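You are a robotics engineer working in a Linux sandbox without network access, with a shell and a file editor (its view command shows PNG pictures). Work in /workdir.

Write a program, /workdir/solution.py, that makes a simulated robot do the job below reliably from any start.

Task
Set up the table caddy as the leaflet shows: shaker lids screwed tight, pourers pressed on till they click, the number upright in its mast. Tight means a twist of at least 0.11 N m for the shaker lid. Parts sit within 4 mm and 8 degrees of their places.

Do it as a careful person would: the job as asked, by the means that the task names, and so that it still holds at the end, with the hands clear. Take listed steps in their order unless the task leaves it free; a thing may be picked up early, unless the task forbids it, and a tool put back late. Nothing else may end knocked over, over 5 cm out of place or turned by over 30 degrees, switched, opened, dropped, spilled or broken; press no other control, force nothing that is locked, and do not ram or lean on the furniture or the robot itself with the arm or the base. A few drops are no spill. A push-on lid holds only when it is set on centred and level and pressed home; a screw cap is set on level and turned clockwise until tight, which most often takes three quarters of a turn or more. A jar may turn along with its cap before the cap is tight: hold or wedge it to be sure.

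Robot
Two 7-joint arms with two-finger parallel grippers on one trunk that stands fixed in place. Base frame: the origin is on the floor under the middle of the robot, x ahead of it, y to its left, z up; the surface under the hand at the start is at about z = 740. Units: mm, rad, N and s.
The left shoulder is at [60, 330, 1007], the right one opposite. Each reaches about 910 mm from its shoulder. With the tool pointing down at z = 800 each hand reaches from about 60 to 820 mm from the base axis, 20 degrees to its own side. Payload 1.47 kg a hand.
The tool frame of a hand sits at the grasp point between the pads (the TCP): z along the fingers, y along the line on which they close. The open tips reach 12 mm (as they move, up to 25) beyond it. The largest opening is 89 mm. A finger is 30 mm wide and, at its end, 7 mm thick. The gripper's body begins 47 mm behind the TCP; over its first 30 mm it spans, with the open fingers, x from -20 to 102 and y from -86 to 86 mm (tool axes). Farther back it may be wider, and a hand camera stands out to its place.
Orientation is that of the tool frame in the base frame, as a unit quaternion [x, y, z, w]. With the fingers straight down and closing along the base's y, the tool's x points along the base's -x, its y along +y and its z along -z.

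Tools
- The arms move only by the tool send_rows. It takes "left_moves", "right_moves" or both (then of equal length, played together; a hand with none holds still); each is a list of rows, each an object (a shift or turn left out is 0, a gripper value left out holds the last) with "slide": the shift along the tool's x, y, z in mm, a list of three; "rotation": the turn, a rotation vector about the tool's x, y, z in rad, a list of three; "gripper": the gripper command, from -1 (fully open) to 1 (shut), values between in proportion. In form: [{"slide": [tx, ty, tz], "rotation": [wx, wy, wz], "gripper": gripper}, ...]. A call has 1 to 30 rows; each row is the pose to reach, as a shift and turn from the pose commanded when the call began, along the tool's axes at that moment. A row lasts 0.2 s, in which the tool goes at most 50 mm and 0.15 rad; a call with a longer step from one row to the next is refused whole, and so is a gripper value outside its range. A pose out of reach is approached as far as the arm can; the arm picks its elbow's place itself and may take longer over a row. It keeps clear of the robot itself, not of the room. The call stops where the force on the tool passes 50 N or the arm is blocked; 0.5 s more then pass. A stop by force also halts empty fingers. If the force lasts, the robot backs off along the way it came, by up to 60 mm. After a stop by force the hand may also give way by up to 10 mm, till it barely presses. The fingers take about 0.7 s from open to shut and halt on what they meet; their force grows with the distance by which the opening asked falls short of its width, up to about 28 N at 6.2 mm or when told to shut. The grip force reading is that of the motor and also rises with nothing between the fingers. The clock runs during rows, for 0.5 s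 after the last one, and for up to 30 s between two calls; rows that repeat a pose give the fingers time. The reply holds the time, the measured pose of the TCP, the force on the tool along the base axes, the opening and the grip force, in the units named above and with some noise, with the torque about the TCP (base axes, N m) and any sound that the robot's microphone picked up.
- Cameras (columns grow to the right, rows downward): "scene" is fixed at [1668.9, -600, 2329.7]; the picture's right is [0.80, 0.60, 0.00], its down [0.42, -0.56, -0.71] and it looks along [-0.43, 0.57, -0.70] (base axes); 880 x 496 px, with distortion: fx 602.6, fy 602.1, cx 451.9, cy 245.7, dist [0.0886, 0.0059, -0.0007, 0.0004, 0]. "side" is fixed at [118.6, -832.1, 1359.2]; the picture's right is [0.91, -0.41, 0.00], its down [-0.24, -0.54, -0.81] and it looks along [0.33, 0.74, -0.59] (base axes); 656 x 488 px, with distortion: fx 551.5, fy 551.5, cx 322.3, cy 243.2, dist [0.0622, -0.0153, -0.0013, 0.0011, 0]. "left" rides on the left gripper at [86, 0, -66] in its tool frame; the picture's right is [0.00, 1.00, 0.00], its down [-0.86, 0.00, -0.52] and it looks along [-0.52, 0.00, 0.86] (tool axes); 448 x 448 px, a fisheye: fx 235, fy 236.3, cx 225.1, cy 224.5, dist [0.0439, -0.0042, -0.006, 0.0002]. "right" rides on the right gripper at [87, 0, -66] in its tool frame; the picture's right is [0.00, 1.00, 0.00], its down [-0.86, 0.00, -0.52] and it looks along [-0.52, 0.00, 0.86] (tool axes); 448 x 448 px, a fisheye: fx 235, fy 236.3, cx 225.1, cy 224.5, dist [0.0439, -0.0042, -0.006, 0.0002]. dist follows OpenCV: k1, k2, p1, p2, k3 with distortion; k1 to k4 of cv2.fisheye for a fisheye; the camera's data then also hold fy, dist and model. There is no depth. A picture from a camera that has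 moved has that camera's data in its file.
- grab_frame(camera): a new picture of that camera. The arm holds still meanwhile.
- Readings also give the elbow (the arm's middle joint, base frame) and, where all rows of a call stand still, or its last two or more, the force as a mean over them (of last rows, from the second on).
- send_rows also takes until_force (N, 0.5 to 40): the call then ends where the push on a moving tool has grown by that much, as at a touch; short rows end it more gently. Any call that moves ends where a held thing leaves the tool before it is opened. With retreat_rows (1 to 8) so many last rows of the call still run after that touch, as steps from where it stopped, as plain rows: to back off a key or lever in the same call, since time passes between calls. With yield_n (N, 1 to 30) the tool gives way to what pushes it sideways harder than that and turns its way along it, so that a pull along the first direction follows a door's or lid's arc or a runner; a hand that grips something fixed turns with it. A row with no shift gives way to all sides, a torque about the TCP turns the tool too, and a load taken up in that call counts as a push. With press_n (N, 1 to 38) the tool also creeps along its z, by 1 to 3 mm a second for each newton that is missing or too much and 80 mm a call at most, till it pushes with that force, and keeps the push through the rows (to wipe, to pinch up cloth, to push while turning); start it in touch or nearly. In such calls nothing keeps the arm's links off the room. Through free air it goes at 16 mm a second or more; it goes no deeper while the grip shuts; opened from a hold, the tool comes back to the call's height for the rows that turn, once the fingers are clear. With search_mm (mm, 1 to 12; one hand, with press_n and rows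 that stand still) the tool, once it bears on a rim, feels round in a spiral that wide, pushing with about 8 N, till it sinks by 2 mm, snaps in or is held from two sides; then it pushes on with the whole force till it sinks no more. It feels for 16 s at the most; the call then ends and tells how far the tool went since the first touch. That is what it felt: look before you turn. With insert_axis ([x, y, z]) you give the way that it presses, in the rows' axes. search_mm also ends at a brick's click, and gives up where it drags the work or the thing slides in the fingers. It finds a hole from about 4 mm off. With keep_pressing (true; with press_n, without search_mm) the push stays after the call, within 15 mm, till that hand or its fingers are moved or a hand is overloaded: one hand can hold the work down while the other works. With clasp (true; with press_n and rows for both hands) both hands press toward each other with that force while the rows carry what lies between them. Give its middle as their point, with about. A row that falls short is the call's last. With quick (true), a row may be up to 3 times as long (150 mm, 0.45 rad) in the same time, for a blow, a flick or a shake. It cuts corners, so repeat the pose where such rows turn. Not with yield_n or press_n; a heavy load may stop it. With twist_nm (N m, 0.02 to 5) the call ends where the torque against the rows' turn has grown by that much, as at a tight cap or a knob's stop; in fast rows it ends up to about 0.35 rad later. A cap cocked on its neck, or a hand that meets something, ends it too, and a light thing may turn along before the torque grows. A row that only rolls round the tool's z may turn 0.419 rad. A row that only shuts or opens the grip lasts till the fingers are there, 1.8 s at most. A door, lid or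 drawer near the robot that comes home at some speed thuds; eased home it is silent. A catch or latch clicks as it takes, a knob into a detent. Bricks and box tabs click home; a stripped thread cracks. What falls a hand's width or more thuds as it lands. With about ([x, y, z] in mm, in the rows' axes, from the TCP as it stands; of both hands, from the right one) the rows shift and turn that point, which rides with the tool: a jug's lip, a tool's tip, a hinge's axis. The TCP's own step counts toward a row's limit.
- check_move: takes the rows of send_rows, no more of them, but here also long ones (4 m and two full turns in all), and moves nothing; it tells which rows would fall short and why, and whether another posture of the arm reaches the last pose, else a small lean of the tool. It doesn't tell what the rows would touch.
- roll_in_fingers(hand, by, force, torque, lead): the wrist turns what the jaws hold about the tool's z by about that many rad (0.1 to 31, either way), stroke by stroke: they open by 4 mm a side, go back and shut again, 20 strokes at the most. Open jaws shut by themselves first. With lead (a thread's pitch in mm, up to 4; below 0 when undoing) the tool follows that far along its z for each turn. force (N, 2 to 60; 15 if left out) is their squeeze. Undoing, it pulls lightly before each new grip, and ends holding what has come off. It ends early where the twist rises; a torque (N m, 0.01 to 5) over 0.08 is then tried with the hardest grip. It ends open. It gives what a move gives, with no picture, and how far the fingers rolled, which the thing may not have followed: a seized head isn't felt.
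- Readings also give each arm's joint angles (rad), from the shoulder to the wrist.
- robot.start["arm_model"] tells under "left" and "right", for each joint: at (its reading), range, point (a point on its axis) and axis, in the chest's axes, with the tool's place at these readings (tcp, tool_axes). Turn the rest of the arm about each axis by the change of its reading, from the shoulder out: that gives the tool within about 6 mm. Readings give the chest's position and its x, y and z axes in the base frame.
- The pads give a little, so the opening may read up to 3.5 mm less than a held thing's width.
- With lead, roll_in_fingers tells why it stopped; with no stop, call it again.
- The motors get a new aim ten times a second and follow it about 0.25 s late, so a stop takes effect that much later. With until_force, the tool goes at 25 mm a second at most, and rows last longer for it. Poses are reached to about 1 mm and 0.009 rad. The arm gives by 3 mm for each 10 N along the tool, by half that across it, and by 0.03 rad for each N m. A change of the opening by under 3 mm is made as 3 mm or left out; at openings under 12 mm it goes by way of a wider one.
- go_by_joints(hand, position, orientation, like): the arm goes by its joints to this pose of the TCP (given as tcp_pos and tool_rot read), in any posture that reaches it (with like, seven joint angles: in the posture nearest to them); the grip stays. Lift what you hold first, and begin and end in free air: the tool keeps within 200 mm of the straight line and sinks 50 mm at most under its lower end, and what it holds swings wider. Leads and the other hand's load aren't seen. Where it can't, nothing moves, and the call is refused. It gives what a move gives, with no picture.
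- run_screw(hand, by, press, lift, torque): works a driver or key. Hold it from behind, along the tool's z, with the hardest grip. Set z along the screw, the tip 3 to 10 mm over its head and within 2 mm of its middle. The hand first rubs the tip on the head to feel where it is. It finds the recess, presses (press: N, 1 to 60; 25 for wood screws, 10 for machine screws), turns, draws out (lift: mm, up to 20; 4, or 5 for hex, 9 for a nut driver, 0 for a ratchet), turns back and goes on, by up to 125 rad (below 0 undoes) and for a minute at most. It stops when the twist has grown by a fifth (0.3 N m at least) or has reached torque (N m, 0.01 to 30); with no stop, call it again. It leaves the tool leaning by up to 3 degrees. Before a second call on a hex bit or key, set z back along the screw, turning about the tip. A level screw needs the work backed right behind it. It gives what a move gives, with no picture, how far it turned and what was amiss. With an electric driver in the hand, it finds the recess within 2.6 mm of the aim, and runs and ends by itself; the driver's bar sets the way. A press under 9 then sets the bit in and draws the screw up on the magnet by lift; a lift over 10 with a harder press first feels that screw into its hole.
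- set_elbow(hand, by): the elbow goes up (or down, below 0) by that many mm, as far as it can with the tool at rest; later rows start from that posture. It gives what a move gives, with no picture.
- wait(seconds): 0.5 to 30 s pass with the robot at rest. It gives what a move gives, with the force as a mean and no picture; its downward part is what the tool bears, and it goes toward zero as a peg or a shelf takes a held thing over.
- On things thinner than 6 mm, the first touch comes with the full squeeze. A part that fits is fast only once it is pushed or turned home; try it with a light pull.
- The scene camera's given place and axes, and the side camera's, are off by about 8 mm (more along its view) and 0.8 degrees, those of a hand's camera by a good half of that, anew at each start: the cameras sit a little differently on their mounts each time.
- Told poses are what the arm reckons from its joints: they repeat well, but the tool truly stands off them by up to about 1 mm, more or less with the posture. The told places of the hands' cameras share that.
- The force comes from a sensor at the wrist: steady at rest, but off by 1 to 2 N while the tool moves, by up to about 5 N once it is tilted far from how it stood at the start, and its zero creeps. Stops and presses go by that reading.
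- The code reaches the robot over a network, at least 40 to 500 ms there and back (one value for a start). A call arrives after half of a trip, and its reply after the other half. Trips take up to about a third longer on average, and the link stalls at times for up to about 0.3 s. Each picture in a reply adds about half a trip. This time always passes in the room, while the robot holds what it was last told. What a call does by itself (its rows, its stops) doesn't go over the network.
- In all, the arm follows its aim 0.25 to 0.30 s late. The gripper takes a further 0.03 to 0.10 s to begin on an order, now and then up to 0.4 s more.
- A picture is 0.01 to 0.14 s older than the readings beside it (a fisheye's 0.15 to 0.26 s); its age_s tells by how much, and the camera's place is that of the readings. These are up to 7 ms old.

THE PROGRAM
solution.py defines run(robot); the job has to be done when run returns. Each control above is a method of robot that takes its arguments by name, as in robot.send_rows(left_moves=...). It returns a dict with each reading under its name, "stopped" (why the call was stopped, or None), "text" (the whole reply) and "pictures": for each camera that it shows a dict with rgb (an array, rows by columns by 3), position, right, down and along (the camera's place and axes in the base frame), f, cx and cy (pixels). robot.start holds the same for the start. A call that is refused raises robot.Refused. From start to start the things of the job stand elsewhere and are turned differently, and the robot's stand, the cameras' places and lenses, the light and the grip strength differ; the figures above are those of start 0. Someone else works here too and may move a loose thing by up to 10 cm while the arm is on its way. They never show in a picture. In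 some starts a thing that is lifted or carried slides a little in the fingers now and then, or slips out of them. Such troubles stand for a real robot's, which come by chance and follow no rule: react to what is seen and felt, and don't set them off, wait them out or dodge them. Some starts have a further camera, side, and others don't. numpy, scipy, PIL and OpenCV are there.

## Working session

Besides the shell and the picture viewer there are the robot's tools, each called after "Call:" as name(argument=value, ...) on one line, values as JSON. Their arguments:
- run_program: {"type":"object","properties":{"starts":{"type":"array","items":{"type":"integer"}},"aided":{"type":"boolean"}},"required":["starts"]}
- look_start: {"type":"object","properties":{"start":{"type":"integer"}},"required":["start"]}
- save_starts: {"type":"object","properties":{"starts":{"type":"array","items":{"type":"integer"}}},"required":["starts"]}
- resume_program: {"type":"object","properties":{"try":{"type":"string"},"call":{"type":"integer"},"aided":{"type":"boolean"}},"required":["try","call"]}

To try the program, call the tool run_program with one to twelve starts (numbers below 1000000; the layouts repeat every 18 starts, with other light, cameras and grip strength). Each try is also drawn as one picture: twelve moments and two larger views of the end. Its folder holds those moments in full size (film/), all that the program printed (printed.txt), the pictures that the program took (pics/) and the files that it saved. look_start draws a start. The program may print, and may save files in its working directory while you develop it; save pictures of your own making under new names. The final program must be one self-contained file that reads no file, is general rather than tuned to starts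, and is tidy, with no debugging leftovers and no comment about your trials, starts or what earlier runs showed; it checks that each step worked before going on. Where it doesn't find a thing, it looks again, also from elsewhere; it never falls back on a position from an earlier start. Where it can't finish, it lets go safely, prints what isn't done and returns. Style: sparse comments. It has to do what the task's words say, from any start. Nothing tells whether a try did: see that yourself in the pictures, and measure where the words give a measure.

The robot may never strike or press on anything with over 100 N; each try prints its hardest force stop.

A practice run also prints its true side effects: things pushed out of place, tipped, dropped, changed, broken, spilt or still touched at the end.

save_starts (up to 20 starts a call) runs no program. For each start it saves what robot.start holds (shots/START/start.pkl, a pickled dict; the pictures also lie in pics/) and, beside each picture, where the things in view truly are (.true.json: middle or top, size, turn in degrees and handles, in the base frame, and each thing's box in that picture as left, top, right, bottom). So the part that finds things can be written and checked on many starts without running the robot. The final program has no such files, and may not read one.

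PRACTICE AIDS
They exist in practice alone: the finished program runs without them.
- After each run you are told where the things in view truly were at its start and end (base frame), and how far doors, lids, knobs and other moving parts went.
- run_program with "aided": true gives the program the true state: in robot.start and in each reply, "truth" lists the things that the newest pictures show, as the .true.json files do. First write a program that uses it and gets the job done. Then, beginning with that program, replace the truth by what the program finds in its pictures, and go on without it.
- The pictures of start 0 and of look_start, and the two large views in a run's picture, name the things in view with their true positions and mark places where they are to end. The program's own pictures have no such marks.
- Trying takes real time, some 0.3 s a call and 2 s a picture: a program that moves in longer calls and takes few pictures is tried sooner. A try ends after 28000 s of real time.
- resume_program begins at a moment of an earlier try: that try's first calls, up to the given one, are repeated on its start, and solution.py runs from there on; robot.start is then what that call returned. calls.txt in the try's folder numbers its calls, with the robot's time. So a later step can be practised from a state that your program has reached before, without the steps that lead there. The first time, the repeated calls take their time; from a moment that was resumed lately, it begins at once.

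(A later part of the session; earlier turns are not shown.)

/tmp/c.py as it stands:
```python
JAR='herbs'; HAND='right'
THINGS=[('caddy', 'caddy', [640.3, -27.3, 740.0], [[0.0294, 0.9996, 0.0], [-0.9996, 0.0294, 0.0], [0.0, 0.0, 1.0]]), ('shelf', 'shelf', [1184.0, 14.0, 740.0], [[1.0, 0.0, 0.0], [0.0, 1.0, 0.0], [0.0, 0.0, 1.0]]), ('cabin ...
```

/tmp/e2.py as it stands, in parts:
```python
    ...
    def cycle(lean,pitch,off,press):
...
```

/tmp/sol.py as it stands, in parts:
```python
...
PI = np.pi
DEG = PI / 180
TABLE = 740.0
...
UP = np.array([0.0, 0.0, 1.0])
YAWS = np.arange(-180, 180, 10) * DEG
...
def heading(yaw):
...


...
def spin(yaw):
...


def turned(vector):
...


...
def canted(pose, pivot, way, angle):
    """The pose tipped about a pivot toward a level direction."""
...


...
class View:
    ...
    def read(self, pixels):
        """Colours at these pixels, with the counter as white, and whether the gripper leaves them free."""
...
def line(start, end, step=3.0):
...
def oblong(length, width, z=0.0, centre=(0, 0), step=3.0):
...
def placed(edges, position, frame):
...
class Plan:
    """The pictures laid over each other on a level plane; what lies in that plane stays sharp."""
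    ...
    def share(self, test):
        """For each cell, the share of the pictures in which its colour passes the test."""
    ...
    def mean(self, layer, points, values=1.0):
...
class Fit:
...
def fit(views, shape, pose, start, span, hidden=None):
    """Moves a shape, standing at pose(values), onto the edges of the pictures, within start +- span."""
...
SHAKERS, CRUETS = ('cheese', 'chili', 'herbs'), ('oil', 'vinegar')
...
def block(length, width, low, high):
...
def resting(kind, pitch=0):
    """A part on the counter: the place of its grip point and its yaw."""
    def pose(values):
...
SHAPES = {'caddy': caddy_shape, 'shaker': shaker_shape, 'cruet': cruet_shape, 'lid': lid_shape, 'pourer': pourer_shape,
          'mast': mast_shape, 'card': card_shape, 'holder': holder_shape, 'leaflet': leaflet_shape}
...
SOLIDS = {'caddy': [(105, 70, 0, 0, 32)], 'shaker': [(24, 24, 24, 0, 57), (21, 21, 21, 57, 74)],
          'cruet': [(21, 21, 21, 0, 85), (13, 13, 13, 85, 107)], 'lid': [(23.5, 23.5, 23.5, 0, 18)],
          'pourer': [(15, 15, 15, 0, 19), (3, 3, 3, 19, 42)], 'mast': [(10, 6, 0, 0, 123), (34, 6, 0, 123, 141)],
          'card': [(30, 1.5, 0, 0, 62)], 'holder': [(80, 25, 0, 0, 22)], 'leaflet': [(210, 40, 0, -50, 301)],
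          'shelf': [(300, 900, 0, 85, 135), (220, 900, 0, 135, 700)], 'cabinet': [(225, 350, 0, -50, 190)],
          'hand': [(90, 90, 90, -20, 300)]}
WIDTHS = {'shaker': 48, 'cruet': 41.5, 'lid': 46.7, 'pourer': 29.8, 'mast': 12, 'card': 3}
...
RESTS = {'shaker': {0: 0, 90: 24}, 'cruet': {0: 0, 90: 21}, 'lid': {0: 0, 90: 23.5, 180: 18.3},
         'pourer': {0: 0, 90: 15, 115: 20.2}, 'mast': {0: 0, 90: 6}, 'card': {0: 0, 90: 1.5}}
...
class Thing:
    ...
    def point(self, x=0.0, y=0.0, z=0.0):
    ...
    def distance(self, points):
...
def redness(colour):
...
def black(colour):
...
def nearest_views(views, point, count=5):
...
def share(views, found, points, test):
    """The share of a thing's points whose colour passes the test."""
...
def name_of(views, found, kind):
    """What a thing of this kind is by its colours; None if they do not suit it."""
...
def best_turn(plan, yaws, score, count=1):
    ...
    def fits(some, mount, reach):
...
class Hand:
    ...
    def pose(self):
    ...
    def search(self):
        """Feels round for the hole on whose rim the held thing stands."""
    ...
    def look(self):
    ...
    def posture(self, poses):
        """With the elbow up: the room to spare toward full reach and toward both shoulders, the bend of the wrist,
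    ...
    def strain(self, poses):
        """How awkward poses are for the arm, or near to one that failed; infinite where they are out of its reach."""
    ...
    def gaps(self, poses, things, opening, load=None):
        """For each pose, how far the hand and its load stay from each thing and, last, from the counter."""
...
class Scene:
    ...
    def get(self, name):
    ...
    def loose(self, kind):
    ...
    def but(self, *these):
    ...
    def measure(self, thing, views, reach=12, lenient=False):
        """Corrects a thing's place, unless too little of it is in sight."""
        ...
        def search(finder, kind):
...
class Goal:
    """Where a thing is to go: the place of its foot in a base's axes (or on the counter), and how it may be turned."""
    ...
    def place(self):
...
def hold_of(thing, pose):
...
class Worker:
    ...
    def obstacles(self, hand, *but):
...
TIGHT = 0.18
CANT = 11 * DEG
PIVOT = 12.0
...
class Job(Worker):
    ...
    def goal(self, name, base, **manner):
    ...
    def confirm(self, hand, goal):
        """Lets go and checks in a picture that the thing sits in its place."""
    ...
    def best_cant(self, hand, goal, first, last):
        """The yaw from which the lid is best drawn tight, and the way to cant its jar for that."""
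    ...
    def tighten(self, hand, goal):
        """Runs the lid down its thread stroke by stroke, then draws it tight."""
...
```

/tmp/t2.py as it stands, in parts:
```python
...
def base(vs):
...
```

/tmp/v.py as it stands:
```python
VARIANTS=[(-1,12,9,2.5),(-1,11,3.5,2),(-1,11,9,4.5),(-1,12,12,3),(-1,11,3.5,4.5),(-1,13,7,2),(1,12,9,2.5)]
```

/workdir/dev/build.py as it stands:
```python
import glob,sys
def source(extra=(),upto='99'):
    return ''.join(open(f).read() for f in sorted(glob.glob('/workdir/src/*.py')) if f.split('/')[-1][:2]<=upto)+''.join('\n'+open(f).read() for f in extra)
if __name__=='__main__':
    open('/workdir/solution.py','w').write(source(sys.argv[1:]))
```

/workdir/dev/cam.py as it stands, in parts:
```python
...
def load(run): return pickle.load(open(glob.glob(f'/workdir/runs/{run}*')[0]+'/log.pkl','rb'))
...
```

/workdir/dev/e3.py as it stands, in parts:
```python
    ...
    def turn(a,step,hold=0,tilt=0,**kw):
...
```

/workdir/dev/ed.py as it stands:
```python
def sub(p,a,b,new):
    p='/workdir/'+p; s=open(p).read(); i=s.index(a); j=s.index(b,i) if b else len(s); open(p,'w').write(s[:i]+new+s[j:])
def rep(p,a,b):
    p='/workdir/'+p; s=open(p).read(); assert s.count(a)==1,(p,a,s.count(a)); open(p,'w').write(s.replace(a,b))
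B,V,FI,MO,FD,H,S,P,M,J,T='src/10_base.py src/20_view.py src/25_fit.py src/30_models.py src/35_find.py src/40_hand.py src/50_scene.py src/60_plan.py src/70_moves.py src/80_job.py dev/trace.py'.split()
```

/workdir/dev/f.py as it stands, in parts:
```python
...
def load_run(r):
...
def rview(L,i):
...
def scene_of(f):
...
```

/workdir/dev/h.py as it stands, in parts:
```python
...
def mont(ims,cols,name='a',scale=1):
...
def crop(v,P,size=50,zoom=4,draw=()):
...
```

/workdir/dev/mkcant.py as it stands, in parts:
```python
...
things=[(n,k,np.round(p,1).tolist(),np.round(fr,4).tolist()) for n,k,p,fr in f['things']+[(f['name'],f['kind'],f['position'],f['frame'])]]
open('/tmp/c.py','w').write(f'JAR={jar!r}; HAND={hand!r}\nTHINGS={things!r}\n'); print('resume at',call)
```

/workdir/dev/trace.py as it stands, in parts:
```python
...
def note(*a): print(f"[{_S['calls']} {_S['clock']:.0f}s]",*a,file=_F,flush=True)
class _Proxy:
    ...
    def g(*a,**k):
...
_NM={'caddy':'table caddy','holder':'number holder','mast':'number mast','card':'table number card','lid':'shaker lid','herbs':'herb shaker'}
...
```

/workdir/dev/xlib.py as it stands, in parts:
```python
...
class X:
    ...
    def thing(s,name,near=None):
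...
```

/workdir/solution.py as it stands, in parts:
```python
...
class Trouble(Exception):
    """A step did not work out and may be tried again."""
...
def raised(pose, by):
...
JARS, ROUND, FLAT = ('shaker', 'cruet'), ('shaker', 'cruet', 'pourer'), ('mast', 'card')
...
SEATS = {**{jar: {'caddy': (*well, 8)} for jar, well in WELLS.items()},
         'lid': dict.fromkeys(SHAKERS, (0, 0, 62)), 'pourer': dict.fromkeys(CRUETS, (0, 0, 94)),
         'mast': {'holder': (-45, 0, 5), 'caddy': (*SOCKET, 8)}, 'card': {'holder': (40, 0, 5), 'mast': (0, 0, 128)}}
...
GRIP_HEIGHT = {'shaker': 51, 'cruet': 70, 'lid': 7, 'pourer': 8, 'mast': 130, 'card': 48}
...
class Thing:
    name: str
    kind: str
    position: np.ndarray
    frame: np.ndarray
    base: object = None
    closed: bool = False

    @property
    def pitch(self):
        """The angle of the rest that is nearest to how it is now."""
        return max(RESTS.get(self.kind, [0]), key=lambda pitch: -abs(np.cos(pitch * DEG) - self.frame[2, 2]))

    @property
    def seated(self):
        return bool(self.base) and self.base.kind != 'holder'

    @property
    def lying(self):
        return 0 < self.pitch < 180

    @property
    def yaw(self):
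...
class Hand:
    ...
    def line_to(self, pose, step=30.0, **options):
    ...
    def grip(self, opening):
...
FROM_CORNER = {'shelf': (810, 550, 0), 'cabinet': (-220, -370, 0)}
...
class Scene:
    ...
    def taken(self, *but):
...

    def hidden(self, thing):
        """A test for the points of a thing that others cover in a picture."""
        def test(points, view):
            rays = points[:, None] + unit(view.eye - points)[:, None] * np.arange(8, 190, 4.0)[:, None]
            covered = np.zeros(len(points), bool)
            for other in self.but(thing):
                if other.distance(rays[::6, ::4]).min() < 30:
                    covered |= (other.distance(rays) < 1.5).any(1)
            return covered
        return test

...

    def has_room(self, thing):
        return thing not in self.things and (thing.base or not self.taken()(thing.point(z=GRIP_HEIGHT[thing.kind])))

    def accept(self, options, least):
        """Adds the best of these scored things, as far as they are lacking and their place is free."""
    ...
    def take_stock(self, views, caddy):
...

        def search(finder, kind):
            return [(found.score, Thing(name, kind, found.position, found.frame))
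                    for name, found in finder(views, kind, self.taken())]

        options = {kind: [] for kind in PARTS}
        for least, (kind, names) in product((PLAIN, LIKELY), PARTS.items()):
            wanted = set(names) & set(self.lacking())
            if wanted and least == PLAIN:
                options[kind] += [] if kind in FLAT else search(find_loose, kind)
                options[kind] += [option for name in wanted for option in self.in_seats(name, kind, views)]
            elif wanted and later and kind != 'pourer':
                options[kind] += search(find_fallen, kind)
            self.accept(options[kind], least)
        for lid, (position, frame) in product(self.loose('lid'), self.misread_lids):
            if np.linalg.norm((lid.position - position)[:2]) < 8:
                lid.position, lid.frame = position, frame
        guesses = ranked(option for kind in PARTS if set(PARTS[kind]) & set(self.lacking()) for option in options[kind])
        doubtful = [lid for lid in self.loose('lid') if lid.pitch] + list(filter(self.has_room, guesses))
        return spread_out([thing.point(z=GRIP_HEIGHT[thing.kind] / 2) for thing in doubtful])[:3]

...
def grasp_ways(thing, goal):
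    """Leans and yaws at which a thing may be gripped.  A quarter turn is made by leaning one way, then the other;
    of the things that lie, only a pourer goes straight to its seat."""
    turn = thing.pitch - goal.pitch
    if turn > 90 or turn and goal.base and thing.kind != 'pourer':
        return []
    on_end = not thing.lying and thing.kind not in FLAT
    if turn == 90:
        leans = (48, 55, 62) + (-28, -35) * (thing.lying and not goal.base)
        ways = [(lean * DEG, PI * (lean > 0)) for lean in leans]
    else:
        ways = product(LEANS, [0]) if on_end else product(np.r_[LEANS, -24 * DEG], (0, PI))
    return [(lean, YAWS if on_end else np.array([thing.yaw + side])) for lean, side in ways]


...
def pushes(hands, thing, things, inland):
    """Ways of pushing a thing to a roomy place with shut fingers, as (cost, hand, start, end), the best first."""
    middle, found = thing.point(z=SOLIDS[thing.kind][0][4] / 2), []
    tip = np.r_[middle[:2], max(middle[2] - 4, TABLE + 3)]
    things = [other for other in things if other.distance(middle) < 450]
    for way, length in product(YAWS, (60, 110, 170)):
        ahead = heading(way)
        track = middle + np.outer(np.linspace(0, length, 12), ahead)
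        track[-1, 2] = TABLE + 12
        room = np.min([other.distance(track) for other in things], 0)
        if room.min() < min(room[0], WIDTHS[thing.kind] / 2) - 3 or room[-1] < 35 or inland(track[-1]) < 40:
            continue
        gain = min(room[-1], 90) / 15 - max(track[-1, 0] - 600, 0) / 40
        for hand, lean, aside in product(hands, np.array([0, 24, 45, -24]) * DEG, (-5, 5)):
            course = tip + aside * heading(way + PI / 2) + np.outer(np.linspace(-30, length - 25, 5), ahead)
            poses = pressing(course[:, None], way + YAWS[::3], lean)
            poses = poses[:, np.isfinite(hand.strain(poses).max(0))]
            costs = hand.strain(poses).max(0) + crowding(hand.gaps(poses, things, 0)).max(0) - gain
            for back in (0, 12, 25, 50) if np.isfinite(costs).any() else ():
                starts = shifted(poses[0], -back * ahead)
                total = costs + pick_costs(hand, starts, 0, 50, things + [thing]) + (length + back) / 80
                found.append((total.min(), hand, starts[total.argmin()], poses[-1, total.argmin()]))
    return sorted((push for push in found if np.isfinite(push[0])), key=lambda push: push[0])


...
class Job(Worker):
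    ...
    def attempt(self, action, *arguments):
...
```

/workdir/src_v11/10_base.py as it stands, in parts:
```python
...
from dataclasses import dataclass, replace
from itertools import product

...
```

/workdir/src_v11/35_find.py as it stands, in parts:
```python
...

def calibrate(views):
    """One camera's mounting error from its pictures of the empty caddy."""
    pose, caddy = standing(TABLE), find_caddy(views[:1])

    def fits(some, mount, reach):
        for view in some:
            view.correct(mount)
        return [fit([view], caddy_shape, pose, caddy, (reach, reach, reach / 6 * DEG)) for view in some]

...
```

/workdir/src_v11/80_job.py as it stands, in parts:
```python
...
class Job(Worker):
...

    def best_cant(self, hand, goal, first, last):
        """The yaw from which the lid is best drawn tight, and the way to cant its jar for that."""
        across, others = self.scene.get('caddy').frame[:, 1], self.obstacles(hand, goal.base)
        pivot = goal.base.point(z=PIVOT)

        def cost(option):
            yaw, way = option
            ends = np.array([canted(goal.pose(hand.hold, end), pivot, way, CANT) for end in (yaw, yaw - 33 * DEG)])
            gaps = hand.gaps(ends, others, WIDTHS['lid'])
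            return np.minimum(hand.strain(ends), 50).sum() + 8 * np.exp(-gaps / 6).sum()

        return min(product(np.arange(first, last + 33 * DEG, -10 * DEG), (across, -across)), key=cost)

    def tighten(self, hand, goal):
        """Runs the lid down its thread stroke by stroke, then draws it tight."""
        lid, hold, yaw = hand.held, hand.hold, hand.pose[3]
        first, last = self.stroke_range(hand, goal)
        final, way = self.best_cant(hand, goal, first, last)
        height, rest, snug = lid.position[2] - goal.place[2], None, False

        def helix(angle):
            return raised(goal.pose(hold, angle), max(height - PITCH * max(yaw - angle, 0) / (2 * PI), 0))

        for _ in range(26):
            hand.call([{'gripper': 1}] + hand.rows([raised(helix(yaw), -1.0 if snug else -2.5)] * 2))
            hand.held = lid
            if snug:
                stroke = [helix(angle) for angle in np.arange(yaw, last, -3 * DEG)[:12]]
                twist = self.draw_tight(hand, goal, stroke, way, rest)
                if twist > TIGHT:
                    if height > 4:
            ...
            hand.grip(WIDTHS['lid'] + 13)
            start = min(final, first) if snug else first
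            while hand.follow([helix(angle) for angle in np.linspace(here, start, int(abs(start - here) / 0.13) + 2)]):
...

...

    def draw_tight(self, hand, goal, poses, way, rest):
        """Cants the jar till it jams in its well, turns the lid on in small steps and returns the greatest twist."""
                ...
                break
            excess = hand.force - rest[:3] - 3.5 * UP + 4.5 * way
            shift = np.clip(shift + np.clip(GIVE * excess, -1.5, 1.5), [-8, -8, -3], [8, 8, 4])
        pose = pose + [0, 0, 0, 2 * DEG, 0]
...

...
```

```bash
cd /workdir && for d in runs/0*; do n=${d#runs/}; grep -q DROP $d/notes.txt 2>/dev/null && continue; grep -B4 -E "TROUBLE.*(slipped|has slid)" $d/notes.txt 2>/dev/null | grep -vE "fit|look|seconds" | sed -E 's/ F \[.*w ([0-9.]+) j.*/ w \1/; s/  */ /g' | tr '\n' ' ' | sed "s/^/$n: /" | cut -c1-330; [ -n "$(grep -E 'TROUBLE.*(slipped|has slid)' $d/notes.txt 2>/dev/null)" ] && echo; done
```

```text
032_start0: [121 230s] > r 5 [329.9 127.7 823.7] -19.9 -0.3 w 48.1 [121 230s] == bring right  [123 233s] > r 5 [330.2 127.2 897.6] -20.0 -0.5 w 29.7 [124 234s] TROUBLE Trouble the herbs slipped out of the hand 

035_start36: [281 570s] > l 5 [ 408.7 -290.1 794.6] -40.1 7.9 w 46.4 [281 570s] == bring left  [283 572s] > l 4 [ 408.5 -289.9 851.1] -40.0 7.9 w 0.0 [284 574s] TROUBLE Trouble the lid slipped out of the hand 

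035_start37: [428 932s] == put_down right  [430 934s] > r 4 [ 581.8 -191.1 829.9] -144.1 0.1 w 29.6 [431 937s] > r 11 [ 564.6 -253.5 807.8] -80.0 0.3 w 0.0 [432 939s] TROUBLE Trouble the pourer slipped out of the hand 

035_start38: [142 280s] == bring right  [144 282s] > r 4 [ 609.2 -359.9 845.9] 30.3 0.1 w 45.9 [145 284s] > r 16 [ 581.2 -286.3 845.8] 30.0 0.1 w 0.0 [146 286s] TROUBLE Trouble the lid slipped out of the hand -- [596 1310s] == put_down left  [598 1312s] > l 3 [ 489.5 -205. 810.6] -7.0 32.1 w 29.7 [599 1315s] > l 8 [ 605.2 -148.5

035_start39: [476 934s] > r 5 [ 613. -274.3 795.1] 23.4 -0.0 w 29.7 [476 934s] == put_down right  [478 936s] > r 7 [ 612.3 -274.4 939.8] 23.4 -0.0 w 0.0 [479 938s] TROUBLE Trouble the pourer slipped out of the hand 

036_start101: [395 716s] == bring right  [397 718s] > r 4 [ 740.9 -417.7 850.2] -49.9 16.0 w 46.0 [398 720s] > r 22 [ 586.1 -266.2 872.3] 23.7 16.2 w 0.0 [399 722s] TROUBLE Trouble the lid slipped out of the hand -- [820 1486s] > r 6 [ 607.1 -231.6 891. ] 90.4 47.7 w 46.4 [821 1491s] > r 22 [ 542.5 -259. 814.5] -40.8 -14.6 w 46.

036_start110: [274 480s] > r 5 [ 501. -415.3 794.7] 29.8 -8.0 w 45.8 [274 480s] == bring right  [276 482s] > r 3 [ 501.1 -414.7 812.9] 29.8 -8.3 w 5.6 [277 483s] TROUBLE Trouble the lid slipped out of the hand 

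038_start112: [300 608s] > r 5 [ 420.7 -444.8 794.1] -10.1 -7.8 w 46.8 [300 608s] == bring right  [302 610s] > r 3 [ 420.8 -445.7 820.1] -10.6 -7.9 w 25.2 [303 612s] TROUBLE Trouble the lid slipped out of the hand 

038_start119: [369 621s] > r 4 [ 742. -417.7 828.3] -39.9 8.0 w 46.8 [370 623s] > r 7 [ 640.3 -389.5 856.9] -74.9 7.9 w 46.4 [371 625s] > r 7 [ 539.3 -361. 809.7] -110.2 8.1 w 0.0 [372 626s] TROUBLE Trouble the lid slipped out of the hand 

040_start144: [167 310s] > r 5 [ 580.1 -235.3 794.9] -0.1 -8.0 w 46.8 [167 310s] == bring right  [168 312s] > r 8 [ 580.1 -235.6 955.7] -0.1 -8.1 w 0.0 [169 314s] TROUBLE Trouble the lid slipped out of the hand 

043_start167: [419 715s] > r 5 [ 500.2 -320.2 794.5] 9.9 0.1 w 29.5 [419 715s] == put_down right  [420 716s] > r 5 [ 499.7 -320.7 866.4] 9.9 0.1 w 0.0 [421 718s] TROUBLE Trouble the pourer slipped out of the hand 

044_start165: [572 937s] > r 1 {'g': 1} [ 505.8 -220.1 884. ] 89.9 0.3 w 12.0 [573 938s] > r 5 [ 506. -219.7 911.9] 89.9 0.3 w 0.0 [574 940s] TROUBLE Trouble the mast slipped out of the hand 

044_start169: [132 235s] == bring left  [133 237s] > l 3 [660.1 204.2 851.6] -9.9 -0.0 w 48.0 [134 238s] > l 0 {'off': 1.9} [586.8 138.8 908.9] -9.9 0.3 w 0.0 [135 240s] TROUBLE Trouble the herbs slipped out of the hand -- [1116 1983s] > r 5 [ 715.6 -254.9 912.3] -91.0 0.1 w 12.1 [1116 1983s] == bring right  [1117 1985s] > r 3 [

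044_start174: [478 991s] > l 4 [ 399.2 -192. 833.4] -141.1 48.2 w 29.9 [479 993s] > l 0 {'off': 0.9} [ 399.8 -169.6 833.6] -107.7 34.5 w 29.9 [480 996s] > l 0 {'off': 0.2} [ 407.8 -149. 833.2] -74.2 21.2 w 0.0 [481 998s] TROUBLE Trouble the pourer slipped out of the hand -- [557 1140s] > r 0 {'off': 0.5} [ 665.5 -451.3 808.3] 31

047_start187: [85 164s] == bring left  [86 165s] > l 3 [511.9 206.2 838.5] -69.9 0.1 w 48.1 [87 168s] > l 0 {'off': 1.1} [579.2 95.8 870.1] -70.0 0.1 w 0.0 [88 169s] TROUBLE Trouble the cheese slipped out of the hand -- [281 518s] > r 1 {'g': 1} [ 621.7 -185.6 765.3] 20.0 -0.2 w 46.7 [282 520s] > r 5 [ 621. -185.9 793.2] 20.0 -0

048_start193: [370 621s] > l 5 [ 492.8 -186.7 793.1] -49.8 0.0 w 46.8 [370 621s] == bring left  [371 622s] > l 5 [ 493.4 -186.4 854.3] -49.8 0.0 w 25.2 [372 624s] TROUBLE Trouble the lid slipped out of the hand -- [585 973s] > r 0 {'off': 0.5} [ 769.4 -372.6 808.8] -29.1 8.8 w 30.0 [586 974s] > r 0 {'off': 0.2} [ 770.5 -357.3 80

049_start189: [462 785s] > l 1 {'g': 1} [495.6 -51. 769.4] 59.7 47.9 w 29.5 [463 787s] > l 5 [495.6 -51. 797.4] 59.7 47.9 w 0.0 [464 788s] TROUBLE Trouble the pourer slipped out of the hand 

049_start200: [507 953s] == put_down right  [508 954s] > r 3 [ 540.8 -250.4 809.3] -19.2 -8.0 w 29.6 [509 956s] > r 0 {'off': 0.4} [ 532.8 -201.1 810. ] 0.3 -6.8 w 0.0 [510 958s] TROUBLE Trouble the pourer slipped out of the hand 

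063_start208: [542 904s] > r 5 [ 681.3 -222.9 834.4] 88.3 0.0 w 2.8 [542 904s] == bring right  [543 905s] > r 4 [ 681.7 -223. 865.9] 88.3 0.1 w 0.0 [544 907s] TROUBLE Trouble the card slipped out of the hand 
```

```bash
cd /workdir/dev && cat > /tmp/cc.py <<'E'
from f import *
import re,types
def fake(name):
    st={'chest position':[0,0,1007],name+'_tcp_pos':[400,0,1000],name+'_tool_rot':[0,1,0,0]}
    return Hand(types.SimpleNamespace(start=st),name)
out=[]
for d in sorted(glob.glob('/workdir/runs/0*')):
    n=int(d.split('/')[-1][:3])
    if n not in (43,44,45,46,47,48,49,63): continue
    try: L=open(d+'/notes.txt').read().split('\n'); F=pickle.load(open(d+'/fits.pkl','rb'))
    except Exception: continue
    jar=None;on=False
    for l in L:
        if '== screw_lid' in l: jar=l.split()[-1]
        m=jar and re.search(rf'fit (\d+) {jar}',l)
        if m: f=F[int(m[1])]
        if '== tighten' in l: on=True; P=[]; name=l.split()[4]
        m=re.search(r'> [lr] \d+ (?:\{.*\})? *\[([^\]]*)\] (\S+) (\S+) F',l)
        if on and m: P.append([*map(float,m[1].split()),float(m[2])*DEG,float(m[3])*DEG])
        if on and '== draw_tight' in l:
            on=False; P=np.array(P); sc,t=scene_of(f); hand=fake(name); goal=Goal((0,0,62),t); y=np.unwrap(P[:,3])
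            hold=hold_of(Thing('lid','lid',goal.place,np.eye(3)),P[-1]); across=sc.get('caddy').frame[:,1]; pivot=t.point(z=12)
            others=[o for o in sc.but(t) if not (o.kind=='lid' and o.position[2]>830)]; R=[]
            for way in across,-across:
                r=[]
                for yaw in np.arange(y.max(),y.min()+32*DEG,-10*DEG):
                    ends=np.array([canted(goal.pose(hold,e),pivot,way,CANT) for e in (yaw,yaw-33*DEG)]); g=hand.gaps(ends,others,46.7)
                    r.append((np.minimum(hand.strain(ends),50).sum()+8*np.exp(-g/6).sum(),g.min(),hand.posture(ends)[0].min(),hand.posture(ends)[1].min()))
                R.append(min(r) if r else (np.nan,)*4)
            out.append((d[-12:],jar,*R))
D=np.array([o[2][0]-o[3][0] for o in out]); print(len(D),[(a,int((D>a).sum())) for a in (0,1,2,3,5,8,12,20)],[(a,int((D<-a).sum())) for a in (0,1,2,3,5,8,12,20)])
for o,x in zip(out,D):
    if abs(x)>4: print(o[0],o[1],*['%.1f g%.0f s%.0f b%.2f |'%r for r in o[2:]])
E
PYTHONPATH=.:$PYTHONPATH python3 /tmp/cc.py
```

```text
138 [(0, 64), (1, 26), (2, 13), (3, 3), (5, 3), (8, 3), (12, 3), (20, 3)] [(0, 74), (1, 44), (2, 29), (3, 18), (5, 13), (8, 13), (12, 13), (20, 13)]
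043_start171 cheese 100.2 g28 s-14 b1.63 | 0.4 g28 s91 b0.80 |
043_start173 cheese 0.6 g26 s90 b0.63 | 100.4 g24 s-36 b1.59 |
043_start173 chili 1.0 g20 s72 b0.67 | 100.6 g21 s-45 b1.55 |
043_start173 herbs 3.5 g16 s76 b0.28 | 52.1 g24 s-31 b1.07 |
047_start187 cheese 0.3 g29 s106 b0.76 | 100.3 g28 s-1 b1.64 |
048_start191 cheese 0.6 g25 s90 b0.64 | 100.4 g23 s-37 b1.59 |
048_start191 chili 1.0 g20 s73 b0.66 | 100.7 g20 s-43 b1.55 |
048_start191 herbs 3.4 g15 s75 b0.29 | 52.2 g23 s-33 b1.08 |
048_start193 cheese 0.4 g26 s77 b0.66 | 100.2 g28 s-31 b1.53 |
048_start193 chili 0.9 g23 s103 b0.61 | 53.1 g17 s-10 b1.41 |
049_start189 cheese 100.4 g24 s-12 b1.63 | 0.6 g24 s91 b0.79 |
063_start205 cheese 0.3 g28 s106 b0.76 | 100.3 g27 s-1 b1.63 |
063_start207 cheese 100.2 g27 s-13 b1.63 | 0.4 g27 s91 b0.79 |
063_start209 cheese 0.5 g28 s86 b0.78 | 100.3 g27 s-34 b1.65 |
063_start209 chili 0.8 g22 s68 b0.70 | 100.6 g20 s-44 b1.55 |
063_start209 herbs 3.3 g16 s75 b0.29 | 52.1 g24 s-33 b1.09 |
```

```bash
cd /workdir/dev && python3 - <<'E'
from ed import *
sub(J,"    def best_cant(","    def tighten(",'''    def cants(self, hand, goal, first, last):
        """Ways to cant a jar, each with the yaw to start turning from; inward comes first, as the caddy tips less."""
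        inward, others = self.scene.get('caddy').frame[:, 1], self.obstacles(hand, goal.base)
        pivot, yaws = goal.base.point(z=PIVOT), np.arange(first, last + 33 * DEG, -10 * DEG)

        def cost(way, yaw):
            ends = np.array([canted(goal.pose(hand.hold, end), pivot, way, CANT) for end in (yaw, yaw - 33 * DEG)])
            gaps = hand.gaps(ends, others, WIDTHS['lid'])
            return np.minimum(hand.strain(ends), 50).sum() + 8 * np.exp(-gaps / 6).sum()

        costs = np.array([[cost(way, yaw) for yaw in yaws] for way in (inward, -inward)])
        return [(way, yaws[row.argmin()]) for way, row in zip((inward, -inward), costs) if row.min() < costs.min() + 3]

''')
rep(J,'''        final, way = self.best_cant(hand, goal, first, last)
        height, rest, snug = lid.position[2] - goal.place[2], None, False
''','''        manners = cycle(product(self.cants(hand, goal, first, last), (4, 10)))
        (way, final), press = next(manners)
        height, rest, snug = lid.position[2] - goal.place[2], None, False
''')
rep(J,'''            hand.held = lid
            if snug:
''','''            hand.held, drawn = lid, snug
            if snug:
''')
rep(J,"stroke, way, rest)\n                if","stroke, way, press, rest)\n                if")
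rep(J,'''            start = min(final, first) if snug''','''            if drawn:
                self.scene.measure(self.scene.get('caddy'), [hand.look()], 6)
                (way, final), press = next(manners)
            start = min(final, first) if snug''')
rep(J,"poses, way, rest):","poses, way, press, rest):")
rep(J,"- 3.5 * UP + 4.5 * way","- press * UP + 4.5 * way")
rep(J,"[-8, -8, -3]","[-8, -8, -4]")
rep(B,"import product","import cycle, product")
E
cat > x8.py <<'E'
def _run(robot):
    global TIGHT
    job=Job(robot); sc=job.scene
    for h,m in zip(job.hands,MOUNTS): h.mount=np.array(m)
    sc.things=[Thing(n,k,np.array(p),np.array(f)) for n,k,p,f in THINGS]
    for n in SHAKERS: sc.get(n).base=sc.get('caddy')
    hand=job.hands[HAND=='right']; goal=job.goal('lid',JAR,rise=22,back=40,sweep=4)
    lid=max(sc.loose('lid'),key=lambda t:t.position[2]); lid.position=goal.place; lid.frame=np.eye(3); hand.hold=hold_of(lid,hand.pose); hand.held=lid
    for t in sc.loose('lid'):
        if t is not lid and t.position[2]>790: t.base=min(map(sc.get,SHAKERS),key=lambda j:np.linalg.norm(j.position-t.position))
    dt=Job.draw_tight; n=[0]
    def d(s,h,g,p,way,press,rest):
        t=dt(s,h,g,p,way,press,rest); n[0]+=1; print('draw',round(way@sc.get('caddy').frame[:,1]),press,'%.2f'%t,sc.get('caddy').position,'%.1f'%(sc.get('caddy').yaw/DEG),h.force-rest[:3]); return t if n[0]>FAKE else min(t,.1)
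    Job.draw_tight=d
    job.tighten(hand,goal); job.confirm(hand,goal)
E
python3 - <<'E'
s=open('/workdir/dev/mkcant.py').read()
s=s.replace("open('/tmp/c.py','w').write(f'","M=[[float(x) for x in l.split('[')[2][:-1].split()] for l in L if 'calibrate [' in l]\nopen('/tmp/c.py','w').write(f'MOUNTS={M}\\n")
open('/workdir/dev/mkcant.py','w').write(s)
E
cd /workdir; python3 dev/mkcant.py 063_start204 herbs; echo FAKE=4 > /tmp/v.py; python3 dev/build.py dev/trace.py /tmp/c.py /tmp/v.py dev/x8.py
```

```text
resume at 354
```

Call:
resume_program(try="063_start204", call=354)

```text
start 204: the program ran to its end; ended at 724 s after 73 calls; force stops 0; side effects: none; picture: runs/066_start204/film.png
truly, at the start (base frame, mm): table caddy middle [641.0, -28.0, 756.0], turned -88.0 degrees; cheese shaker middle [436.0, 6.0, 777.0], turned -124.0 degrees; chili shaker middle [651.0, 210.0, 777.0], turned -128.0 degrees; herb shaker middle [488.0, 218.0, 777.0], turned -85.0 degrees; oil cruet middle [484.0, 112.0, 793.0], turned 174.0 degrees; vinegar cruet middle [627.0, 303.0, 793.0], turned 180.0 degrees; number mast middle [697.0, -199.0, 815.0], turned -98.0 degrees; table number card middle [685.0, -283.0, 776.0], turned -98.0 degrees; shaker lid middle [578.0, -369.0, 749.0], turned 10.0 degrees; shaker lid middle [474.0, -254.0, 749.0], turned -98.0 degrees; shaker lid middle [471.0, -138.0, 749.0], turned 103.0 degrees; pourer middle [403.0, -180.0, 755.0], turned 169.0 degrees; pourer middle [554.0, -276.0, 755.0], turned -174.0 degrees; number holder middle [691.0, -244.0, 751.0], turned -98.0 degrees; pump knob middle [590.0, 435.0, 751.0], turned -90.0 degrees; portion collar middle [490.0, 480.0, 746.0], turned -90.0 degrees
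truly, at the end (base frame, mm): table caddy middle [639.0, -29.0, 756.0], turned -89.0 degrees; cheese shaker middle [602.0, 39.0, 785.0], turned 50.0 degrees; chili shaker middle [604.0, -29.0, 785.0], turned -171.0 degrees; herb shaker middle [606.0, -99.0, 785.0], turned 145.0 degrees; oil cruet middle [484.0, 112.0, 793.0], turned 174.0 degrees; vinegar cruet middle [627.0, 303.0, 793.0], turned 180.0 degrees; number mast middle [697.0, -199.0, 815.0], turned -98.0 degrees; table number card middle [685.0, -283.0, 776.0], turned -98.0 degrees; shaker lid middle [604.0, -29.0, 819.0], turned -173.0 degrees; shaker lid middle [606.0, -99.0, 819.0], turned 42.0 degrees; shaker lid middle [602.0, 39.0, 819.0], turned 168.0 degrees; pourer middle [403.0, -180.0, 755.0], turned 169.0 degrees; pourer middle [554.0, -276.0, 755.0], turned -174.0 degrees; number holder middle [691.0, -244.0, 751.0], turned -98.0 degrees; caddy leaflet middle [853.0, 46.0, 873.0], turned -89.0 degrees; portion collar middle [490.0, 480.0, 746.0], turned -90.0 degrees
draw 1 4 0.23 [640.3 -27.3 740. ] -88.3 [0.6 0.4 0.4]
draw 1 10 0.31 [640.9 -27.4 740. ] -88.0 [-0.   0.7 -0.3]
draw -1 4 0.28 [641.  -27.3 740. ] -88.1 [-1.  -0.1  2.7]
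draw -1 10 0.31 [640.  -28.2 740. ] -88.7 [-0.1  0.3  0.7]
draw 1 4 0.37 [640. -28. 740.] -88.7 [-0.5  0.1  0. ]
```

```bash
cd /workdir && sed -n '/^class Plan/,$p' src/20_view.py; sed -n '/^def line/,/^def placed/p' src/20_view.py | head -40; cat dev/x6.py; grep -n "TAKE mast\|== bring\|TAKE card" runs/063_start208/notes.txt | tail -4
```

```text
class Plan:
    """The pictures laid over each other on a level plane; what lies in that plane stays sharp."""

    def __init__(self, views, z, step=2.0, area=COUNTER):
        x, y = np.meshgrid(*(np.arange(*bounds, step) for bounds in area))
        self.step, self.points = step, np.dstack([x, y, np.full_like(x, z)])
        self.layers, self.weight, edges = [], 0, 0
        for view in views:
            colour, free = view.colours(self.points)
            rise = np.maximum(view.eye[2] - z, 1) / np.linalg.norm(self.points - view.eye, axis=2)
            weight = ndimage.minimum_filter(free, 5) * np.clip((rise - 0.45) / 0.35, 0, 1).astype(np.float32)
            smooth = cv2.GaussianBlur(np.log(colour + 0.15), (0, 0), 0.8)
            slope = np.gradient(smooth, axis=1) + 1j * np.gradient(smooth, axis=0)
            edges += weight * (slope ** 2).sum(2) / ((np.abs(slope) ** 2).sum(2) + 0.05 ** 2)
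            self.layers.append((colour.astype(np.float16), weight.astype(np.float16)))
            self.weight += weight
        self.edges = edges / (self.weight + 0.5)

    def share(self, test):
        """For each cell, the share of the pictures in which its colour passes the test."""
        passed = sum(test(colour.astype(np.float32)) * weight.astype(np.float32) for colour, weight in self.layers)
        return passed / (self.weight + 0.3)

    def stamp(self, points, values):
        size = int(np.abs(points[:, :2]).max() / self.step) + 2
        cells = np.round(points[:, :2] / self.step).astype(int) + size
        kernel = np.zeros((2 * size + 1, 2 * size + 1), np.float32)
        np.add.at(kernel, (cells[:, 1], cells[:, 0]), values / len(points))
        return kernel

    def mean(self, layer, points, values=1.0):
        return cv2.filter2D(layer.astype(np.float32), -1, self.stamp(points, values), borderType=cv2.BORDER_CONSTANT)

    def match(self, edges):
        """How well the edges in the plane follow this outline, for each place of it."""
        way = -(edges[:, 1, 0] + 1j * edges[:, 1, 1]) ** 2
        return self.mean(self.edges.real, edges[:, 0], way.real) + self.mean(self.edges.imag, edges[:, 0], way.imag)

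    def peaks(self, score, count, apart):
        score = score.copy()
        for _ in range(count):
            cell = np.unravel_index(np.argmax(score), score.shape)
            yield cell, score[cell]
            score[np.linalg.norm(self.points - self.points[cell], axis=2) < apart] = -np.inf
def line(start, end, step=3.0):
    start, end = np.array(start, float), np.array(end, float)
    length = np.linalg.norm(end - start)
    count = max(2, int(length / step))
    points = start + np.outer((np.arange(count) + 0.5) / count, end - start)
    return np.stack([points, np.tile((end - start) / length, (count, 1))], 1)


def oblong(length, width, z=0.0, centre=(0, 0), step=3.0):
    corners = [(centre[0] + a * length / 2, centre[1] + b * width / 2, z)
               for a, b in ((1, 1), (-1, 1), (-1, -1), (1, -1))]
    return np.vstack([line(a, b, step) for a, b in zip(corners, corners[1:] + corners[:1])])


def placed(edges, position, frame):
# needs _DROPS={layout:[kinds]}, _ONLY={layout:[step names]}, _LEAN={layout:(dx,dy)}
def _which(robot):
    c=[t for t in robot.start['truth'] if t['name']=='table caddy'][0]['centre']
    return min(_CADDY,key=lambda s:np.linalg.norm(np.array(_CADDY[s])-c))
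_TODROP=[]; _RNG=[]
_travel=Hand.travel
def _dropping(self,goal,things):
    t=self.held
    if t and _S.get('tag')=='bring' and t.kind in _TODROP:
        path=self.route(goal,things,load_balls(t.kind,self.hold))
        if path is not None and len(path)>3:
            _TODROP.remove(t.kind); k=int(_RNG[0].uniform(0,1)**1.5*(len(path)-2))
            if path[0,2]>self.tcp[2]+4: self.line_to(path[0])
            for i in list(range(4,k,5))+[k]*(k>0): self.swing(path[i])
            rows=self.rows([self.near(path[k+1])+(path[k+1]-self.near(path[k+1]))*s for s in (.3,.65,1)]); rows[0]['gripper']=max(1-2*(self.opening+12)/OPEN,-1); self.held=None; t.base=None
            note('DROP',t.name,path[k]); self.call(rows); self.call([{}]*6); self.look()
            n=_NM.get(t.name,t.name if t.kind=='pourer' else t.name+' '+t.kind); c=[x for x in _S['truth'] if x['name']==n]
            if c: x=min(c,key=lambda x:np.linalg.norm((x['centre']-path[k][:3])[:2])); note('DROP at',np.array(x['centre']),'tilt',x['tilt'])
            raise Trouble('dropped')
    return _travel(self,goal,things)
Hand.travel=_dropping
def _run(robot):
    global ATTEMPTS
    w=_which(robot); _TODROP.extend(_DROPS.get(w,())); _RNG.append(np.random.default_rng(w+_SEED)); job=Job(robot); ATTEMPTS=7
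    if w in _ONLY:
        steps=Job.steps; Job.steps=lambda s:[x for x in steps(s) if any(o in x[0] for o in _ONLY[w])]
    if w in _LEAN:
        job.survey(0); m=job.scene.get('mast'); move=job.choose([m],job.goal('mast','caddy',turns=(0,PI),rise=36)); job.seize(move); h=move.hand; p=h.pose
        way=m.frame@[*_LEAN[w],0]; foot=m.point(z=8)
        h.follow([canted(p,foot,way,a*DEG) for a in np.arange(1,9.1,1)]); h.held=None; h.grip(60); h.move(raised(h.pose,60)); h.look()
        note('DROP lean',[(x['centre'],x['tilt']) for x in _S['truth'] if x['name']=='number mast'])
    job.work()
823:[501 844s] TAKE mast right cost 0.8 yaw 88 lean 0 set 23
847:[515 863s] == bring right   
878:[531 888s] TAKE card right cost 0.7 yaw 88 lean 0 set 22
899:[542 904s] == bring right   
```

```bash
cd /workdir/dev && python3 - <<'E'
from ed import *
rep(FD,"def calibrate(views):",'''def find_propped(views, kind, beside):
    """Like find_loose, for a mast or card that has fallen onto something; beside tells where that can be."""
    plan, half = Plan(views, TABLE + 16), SOLIDS[kind][-1][4] / 2
    if kind == 'card':
        marks = [(lambda c: redness(c) > 0.2, line((24, -26, 0), (24, 26, 0))),
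                 (lambda c: c.min(-1) > 0.8, oblong(36, 48, centre=(-8, 0)))]
    else:
        marks = [(black, np.vstack([line((-66, 0, 0), (60, 0, 0)), line((61, -30, 0), (61, 30, 0))])),
                 (lambda c: ~black(c), oblong(130, 60, centre=(-28, 0)))]
    marks = [(plan.share(test), edges[:, 0]) for test, edges in marks]
    likely = beside(plan.points)
    corners = np.vstack([block(2 * x, 2 * y, low - half, high - half) for x, y, _, low, high in SOLIDS[kind]])
    slants = [slant * DEG * heading(way) for slant, way in product((12, 24, 38), np.arange(8) * PI / 4)]
    found = []
    for x, y, yaw in best_turn(plan, YAWS, lambda turn: likely * np.prod(
            [plan.mean(layer, points @ turn.T) for layer, points in marks], 0), 3):
        near, level = nearest_views(views, (x, y, TABLE + 20), 5), resting(kind, 90)(np.r_[x, y, yaw])[1]

        def pose(values):
            frame = turned(spin(yaw) @ values[3:]) @ level
            return values[:3] - half * frame[:, 2], frame

        def refined(start, scale):
            return fit(near, SHAPES[kind], pose, start, scale * np.array([8, 8, 5, 7 * DEG, 7 * DEG, 8 * DEG]))

        starts = [(-(corners @ pose(np.r_[x, y, 0, slant])[1][2]).min(), slant) for slant in slants]
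        starts += [(top + RESTS[kind][90], np.zeros(3)) for top in (22, 32)]
        fits = sorted((refined(np.r_[x, y, TABLE + z, slant], 1) for z, slant in starts), key=score_of)[-4:]
        best = max((refined(refined(one.values, 0.7).values, 0.3) for one in fits), key=score_of)
        found.append((name_of(views, best, kind), replace(best, score=best.score * min(best.seen / 1.5, 1) - 0.1)))
    return found


def calibrate(views):''')
E
cat > /tmp/p.py <<'E'
from f import *
run,a,b,kind=sys.argv[1:5]; L,F=load_run(run); vs=[rview(L,i) for i in range(int(a),int(b))]
sc=Scene([Thing(*t) for t in [f for f in F if f['view']<int(b)][-1]['things']]); props=[sc.get('caddy'),sc.get('holder')]
beside=lambda p:np.min([t.distance(p) for t in props if t],0)<75
t=time.time(); R=find_propped(vs,kind,beside); print(time.time()-t); ims=[]
for n,f in R:
    mid=f.position+f.frame[:,2]*SOLIDS[kind][-1][4]/2
    print(n,'%.2f %.1f'%(f.score,f.seen),mid.round(1),(f.values[3:]/DEG).round(1))
    for v in nearest_views(vs,mid,2):
        e=placed(SHAPES[kind]((v.eye-f.position)@f.frame),f.position,f.frame); ims.append(crop(v,mid,160,2,[(e[:,0],(255,0,255))]))
mont(ims[:4],4)
E
for r in "72 84" "85 97" "98 110"; do PYTHONPATH=.:$PYTHONPATH python3 /tmp/p.py 063_start208 $r card; done; PYTHONPATH=.:$PYTHONPATH python3 /tmp/p.py 063_start208 72 84 mast; grep -c "look" ../runs/063_start208/notes.txt; grep "close_ups" ../runs/063_start208/notes.txt | head -3
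```

```text
8.117743492126465
card 0.59 4.5 [ 632.5 -221.1  755.6] [-1.2 25.2 -3.3]
card 0.23 5.0 [ 587.6 -217.5  741.5] [  9.3 -19.4   7.7]
card 0.23 5.0 [ 404.8 -142.2  744.3] [-13.2   1.2  -5.1]
6.910136461257935
card 0.59 4.2 [ 633.3 -221.   755.6] [-2.  21.6  6. ]
None 0.18 1.0 [ 770.7 -192.4  758.3] [-35.2 -34.3  17.5]
None 0.19 5.0 [ 396.  -153.9  755.9] [  1.1 -11.3   2.3]
8.972004890441895
card 0.22 5.0 [ 401.6 -136.1  736. ] [-11.9   6.4 -16.6]
card 0.55 4.9 [ 632.  -221.2  755.5] [-0.  26.4 -3.8]
None 0.23 5.0 [ 719.8 -112.6  749.4] [ -0.9 -10.2  -0.8]
12.63713526725769
mast 0.20 4.6 [360.7 -53.  744.4] [ -2.   -3.  -10.8]
mast 0.13 4.7 [320.5 -10.2 753.7] [-15.4  16.3  -4.7]
mast 0.12 5.0 [336.5 -71.6 781. ] [ 3.1 43.6 -0.6]
210
[610 989s] == close_ups [ 410.2 -507.   741.5] [ 636.1 -512.7  741.5] [ 396.1 -159.4  741.5]
[722 1153s] == close_ups [ 409.8 -506.5  741.5] [ 645.8 -217.7  741.5] [ 716.6 -128.6  741.5]
[815 1286s] == close_ups [ 396.  -506.1  741.5] [ 459.8 -506.4  741.5] [ 532.1 -498.2  741.5]
```

```bash
cd /workdir/dev && python3 - <<'E'
from ed import *
rep(FD,'''        found.append((name_of(views, best, kind), replace(best, score=best.score * min(best.seen / 1.5, 1) - 0.1)))
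    return found


def calibrate''','''        if best.values[2] > TABLE + RESTS[kind][90] + 4:
            found.append((name_of(views, best, kind), replace(best, score=best.score * min(best.seen / 1.5, 1) - 0.08)))
    return found


def calibrate''')
rep(MO,'''    @property
    def yaw(self):''','''    @property
    def propped(self):
        middle = self.point(z=SOLIDS[self.kind][-1][4] / 2)
        return self.kind in FLAT and self.lying and middle[2] > TABLE + RESTS[self.kind][90] + 3

    @property
    def yaw(self):''')
rep(S,'''    def has_room(self, thing):
        return thing not in self.things and (thing.base or not self.taken()(thing.point(z=GRIP_HEIGHT[thing.kind])))
''','''    def has_room(self, thing):
        free = thing.base or thing.propped or not self.taken()(thing.point(z=GRIP_HEIGHT[thing.kind]))
        return free and thing not in self.things
''')
rep(S,'''    def hidden(self, thing):''','''    def by_props(self, points):
        return np.minimum(self.get('caddy').distance(points), self.get('holder').distance(points)) < 75

    def hidden(self, thing):''')
rep(S,'''        def search(finder, kind):
            return [(found.score, Thing(name, kind, found.position, found.frame))
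                    for name, found in finder(views, kind, self.taken())]
''','''        def search(finder, kind, test):
            return [(found.score, Thing(name, kind, found.position, found.frame))
                    for name, found in finder(views, kind, test)]
''')
rep(S,"search(find_loose, kind)","search(find_loose, kind, self.taken())")
rep(S,'''search(find_fallen, kind)
''','''search(find_fallen, kind, self.taken())
                options[kind] += search(find_propped, kind, self.by_props) if kind in FLAT else []
''')
rep(P,'''    if turn > 90 or turn and goal.base and thing.kind != 'pourer':
''','''    if turn > 90 or turn and goal.base and thing.kind != 'pourer' or thing.propped and abs(thing.frame[2, 0]) > 0.14:
''')
rep(P,"max(middle[2] - 4, TABLE + 3)","max(middle[2] - 3, TABLE + 3)")
rep(P,"min(room[0], WIDTHS[thing.kind] / 2)","min(room[0], thing.width / 2)")
E
cat > mkres.py <<'E'
import sys,re,pickle,glob,numpy as np
run,call=sys.argv[1:3]; d=glob.glob(f'/workdir/runs/{run}*')[0]
L=open(d+'/notes.txt').read().split('\n'); F=pickle.load(open(d+'/fits.pkl','rb'))
for l in L:
    m=re.search(r'^\[(\d+) .* fit (\d+) (caddy|holder)',l)
    if m and int(m[1])<=int(call): f=F[int(m[2])]
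things=[(n,k,np.round(p,1).tolist(),np.round(fr,4).tolist()) for n,k,p,fr in f['things']+[(f['name'],f['kind'],*f['start'])]]
M=[[float(x) for x in l.split('[')[2][:-1].split()] for l in L if 'calibrate [' in l]
open('/tmp/c.py','w').write(f'MOUNTS={M}\nTHINGS={things!r}\n')
E
cat > x9.py <<'E'
# needs /tmp/c.py (mkres.py), DROPS=[(kind,lift,dx,dy)], TRIES
def _truth(t):
    n=_NM.get(t.name,t.name if t.kind=='pourer' else t.name+' '+t.kind); return [(x['centre'],x['tilt']) for x in _S['truth'] or [] if x['name']==n]
_travel=Hand.travel
def _dropping(self,goal,things):
    t=self.held
    if t and _S.get('tag')=='bring' and DROPS and t.kind==DROPS[0][0]:
        _,on,lift,dx,dy,turn=DROPS.pop(0); b=_S['job'].scene.get(on)
        g=Goal((dx,dy,lift),b,turns=(turn*DEG,turn*DEG+PI)); P=g.pose(self.hold,g.yaws(self.hold)); _travel(self,P[self.strain(P).argmin()],things)
        self.held=None; t.base=None; self.grip(self.opening+10); self.line_to(raised(self.pose,40),15); self.call([{}]*6); self.look(); note('DROP',t.name,_truth(t)); print('DROP',_truth(t))
        _S['fails']=0; raise Trouble('dropped')
    return _travel(self,goal,things)
Hand.travel=_dropping
def _run(robot):
    global calibrate
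    job=_S['job']=Job(robot); sc=job.scene
    for h,m in zip(job.hands,MOUNTS): h.mount=np.array(m)
    mounts=[h.mount for h in job.hands]
    def calibrate(views): return mounts.pop(0)
    sc.things=[Thing(n,k,np.array(p),np.array(f)) for n,k,p,f in THINGS]; sc.corner=sc.get('shelf').position-FROM_CORNER['shelf']
    for t in sc.things:
        for b,foot in SEATS.get(t.name,{}).items():
            if np.linalg.norm(sc.get(b).point(*foot)-t.position)<5: t.base=sc.get(b); t.base.closed=t.base.kind in JARS
    _S['fails']=0
    while _S['fails']<TRIES and not job.attempt(job.set_up,_S['fails']): _S['fails']+=1
E
cd /workdir; python3 dev/mkres.py 063_start208 540; echo "DROPS=[('card','holder',40,40,14,25),('card','holder',60,20,-5,70)]; TRIES=5" > /tmp/v.py; python3 dev/build.py dev/trace.py /tmp/c.py /tmp/v.py dev/x9.py; python3 -c "import ast;ast.parse(open('solution.py').read())"
```

```text
(no output)
```

Call:
resume_program(try="063_start208", call=546, aided=true)

```text
start 208: the program ran to its end; ended at 1846 s after 580 calls; force stops 0; side effects: none; picture: runs/067_start208/film.png
truly, at the start (base frame, mm): table caddy middle [513.0, -77.0, 756.0], turned -157.0 degrees; cheese shaker middle [473.0, 332.0, 777.0], turned -149.0 degrees; chili shaker middle [523.0, 191.0, 777.0], turned 154.0 degrees; herb shaker middle [636.0, 86.0, 777.0], turned 25.0 degrees; oil cruet middle [514.0, 109.0, 793.0], turned -145.0 degrees; vinegar cruet middle [445.0, 207.0, 793.0], turned -121.0 degrees; number mast middle [683.0, -138.0, 815.0], turned -92.0 degrees; table number card middle [680.0, -223.0, 776.0], turned -92.0 degrees; shaker lid middle [548.0, -379.0, 749.0], turned 23.0 degrees; shaker lid middle [472.0, -324.0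, 749.0], turned -179.0 degrees; shaker lid middle [591.0, -281.0, 749.0], turned 152.0 degrees; pourer middle [499.0, -231.0, 755.0], turned -21.0 degrees; pourer middle [385.0, -238.0, 755.0], turned -159.0 degrees
truly, at the end (base frame, mm): table caddy middle [513.0, -76.0, 756.0], turned -157.0 degrees; cheese shaker middle [563.0, -19.0, 785.0], turned -168.0 degrees; chili shaker middle [499.0, -45.0, 785.0], turned -148.0 degrees; herb shaker middle [437.0, -70.0, 785.0], turned 12.0 degrees; oil cruet middle [590.0, -84.0, 801.0], turned -126.0 degrees; vinegar cruet middle [465.0, -136.0, 801.0], turned -122.0 degrees; number mast middle [527.0, -110.0, 818.0], turned -157.0 degrees; table number card middle [676.0, -203.0, 793.0], turned 158.0 degrees; shaker lid middle [499.0, -45.0, 819.0], turned -149.0 degrees; shaker lid middle [437.0, -70.0, 819.0], turned 24.0 degrees; shaker lid middle [563.0, -19.0, 819.0], turned -51.0 degrees; pourer middle [590.0, -84.0, 863.0], turned 119.0 degrees; pourer middle [465.0, -136.0, 863.0], turned -72.0 degrees; number holder middle [682.0, -183.0, 751.0], turned -92.0 degrees
Trouble: the card slipped out of the hand
DROP [([676.0, -203.0, 793.0], 0)]
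Trouble: dropped
Trouble: not found: card
Trouble: no grasp takes the card to its place
Trouble: not found: card
Trouble: not found: card
```

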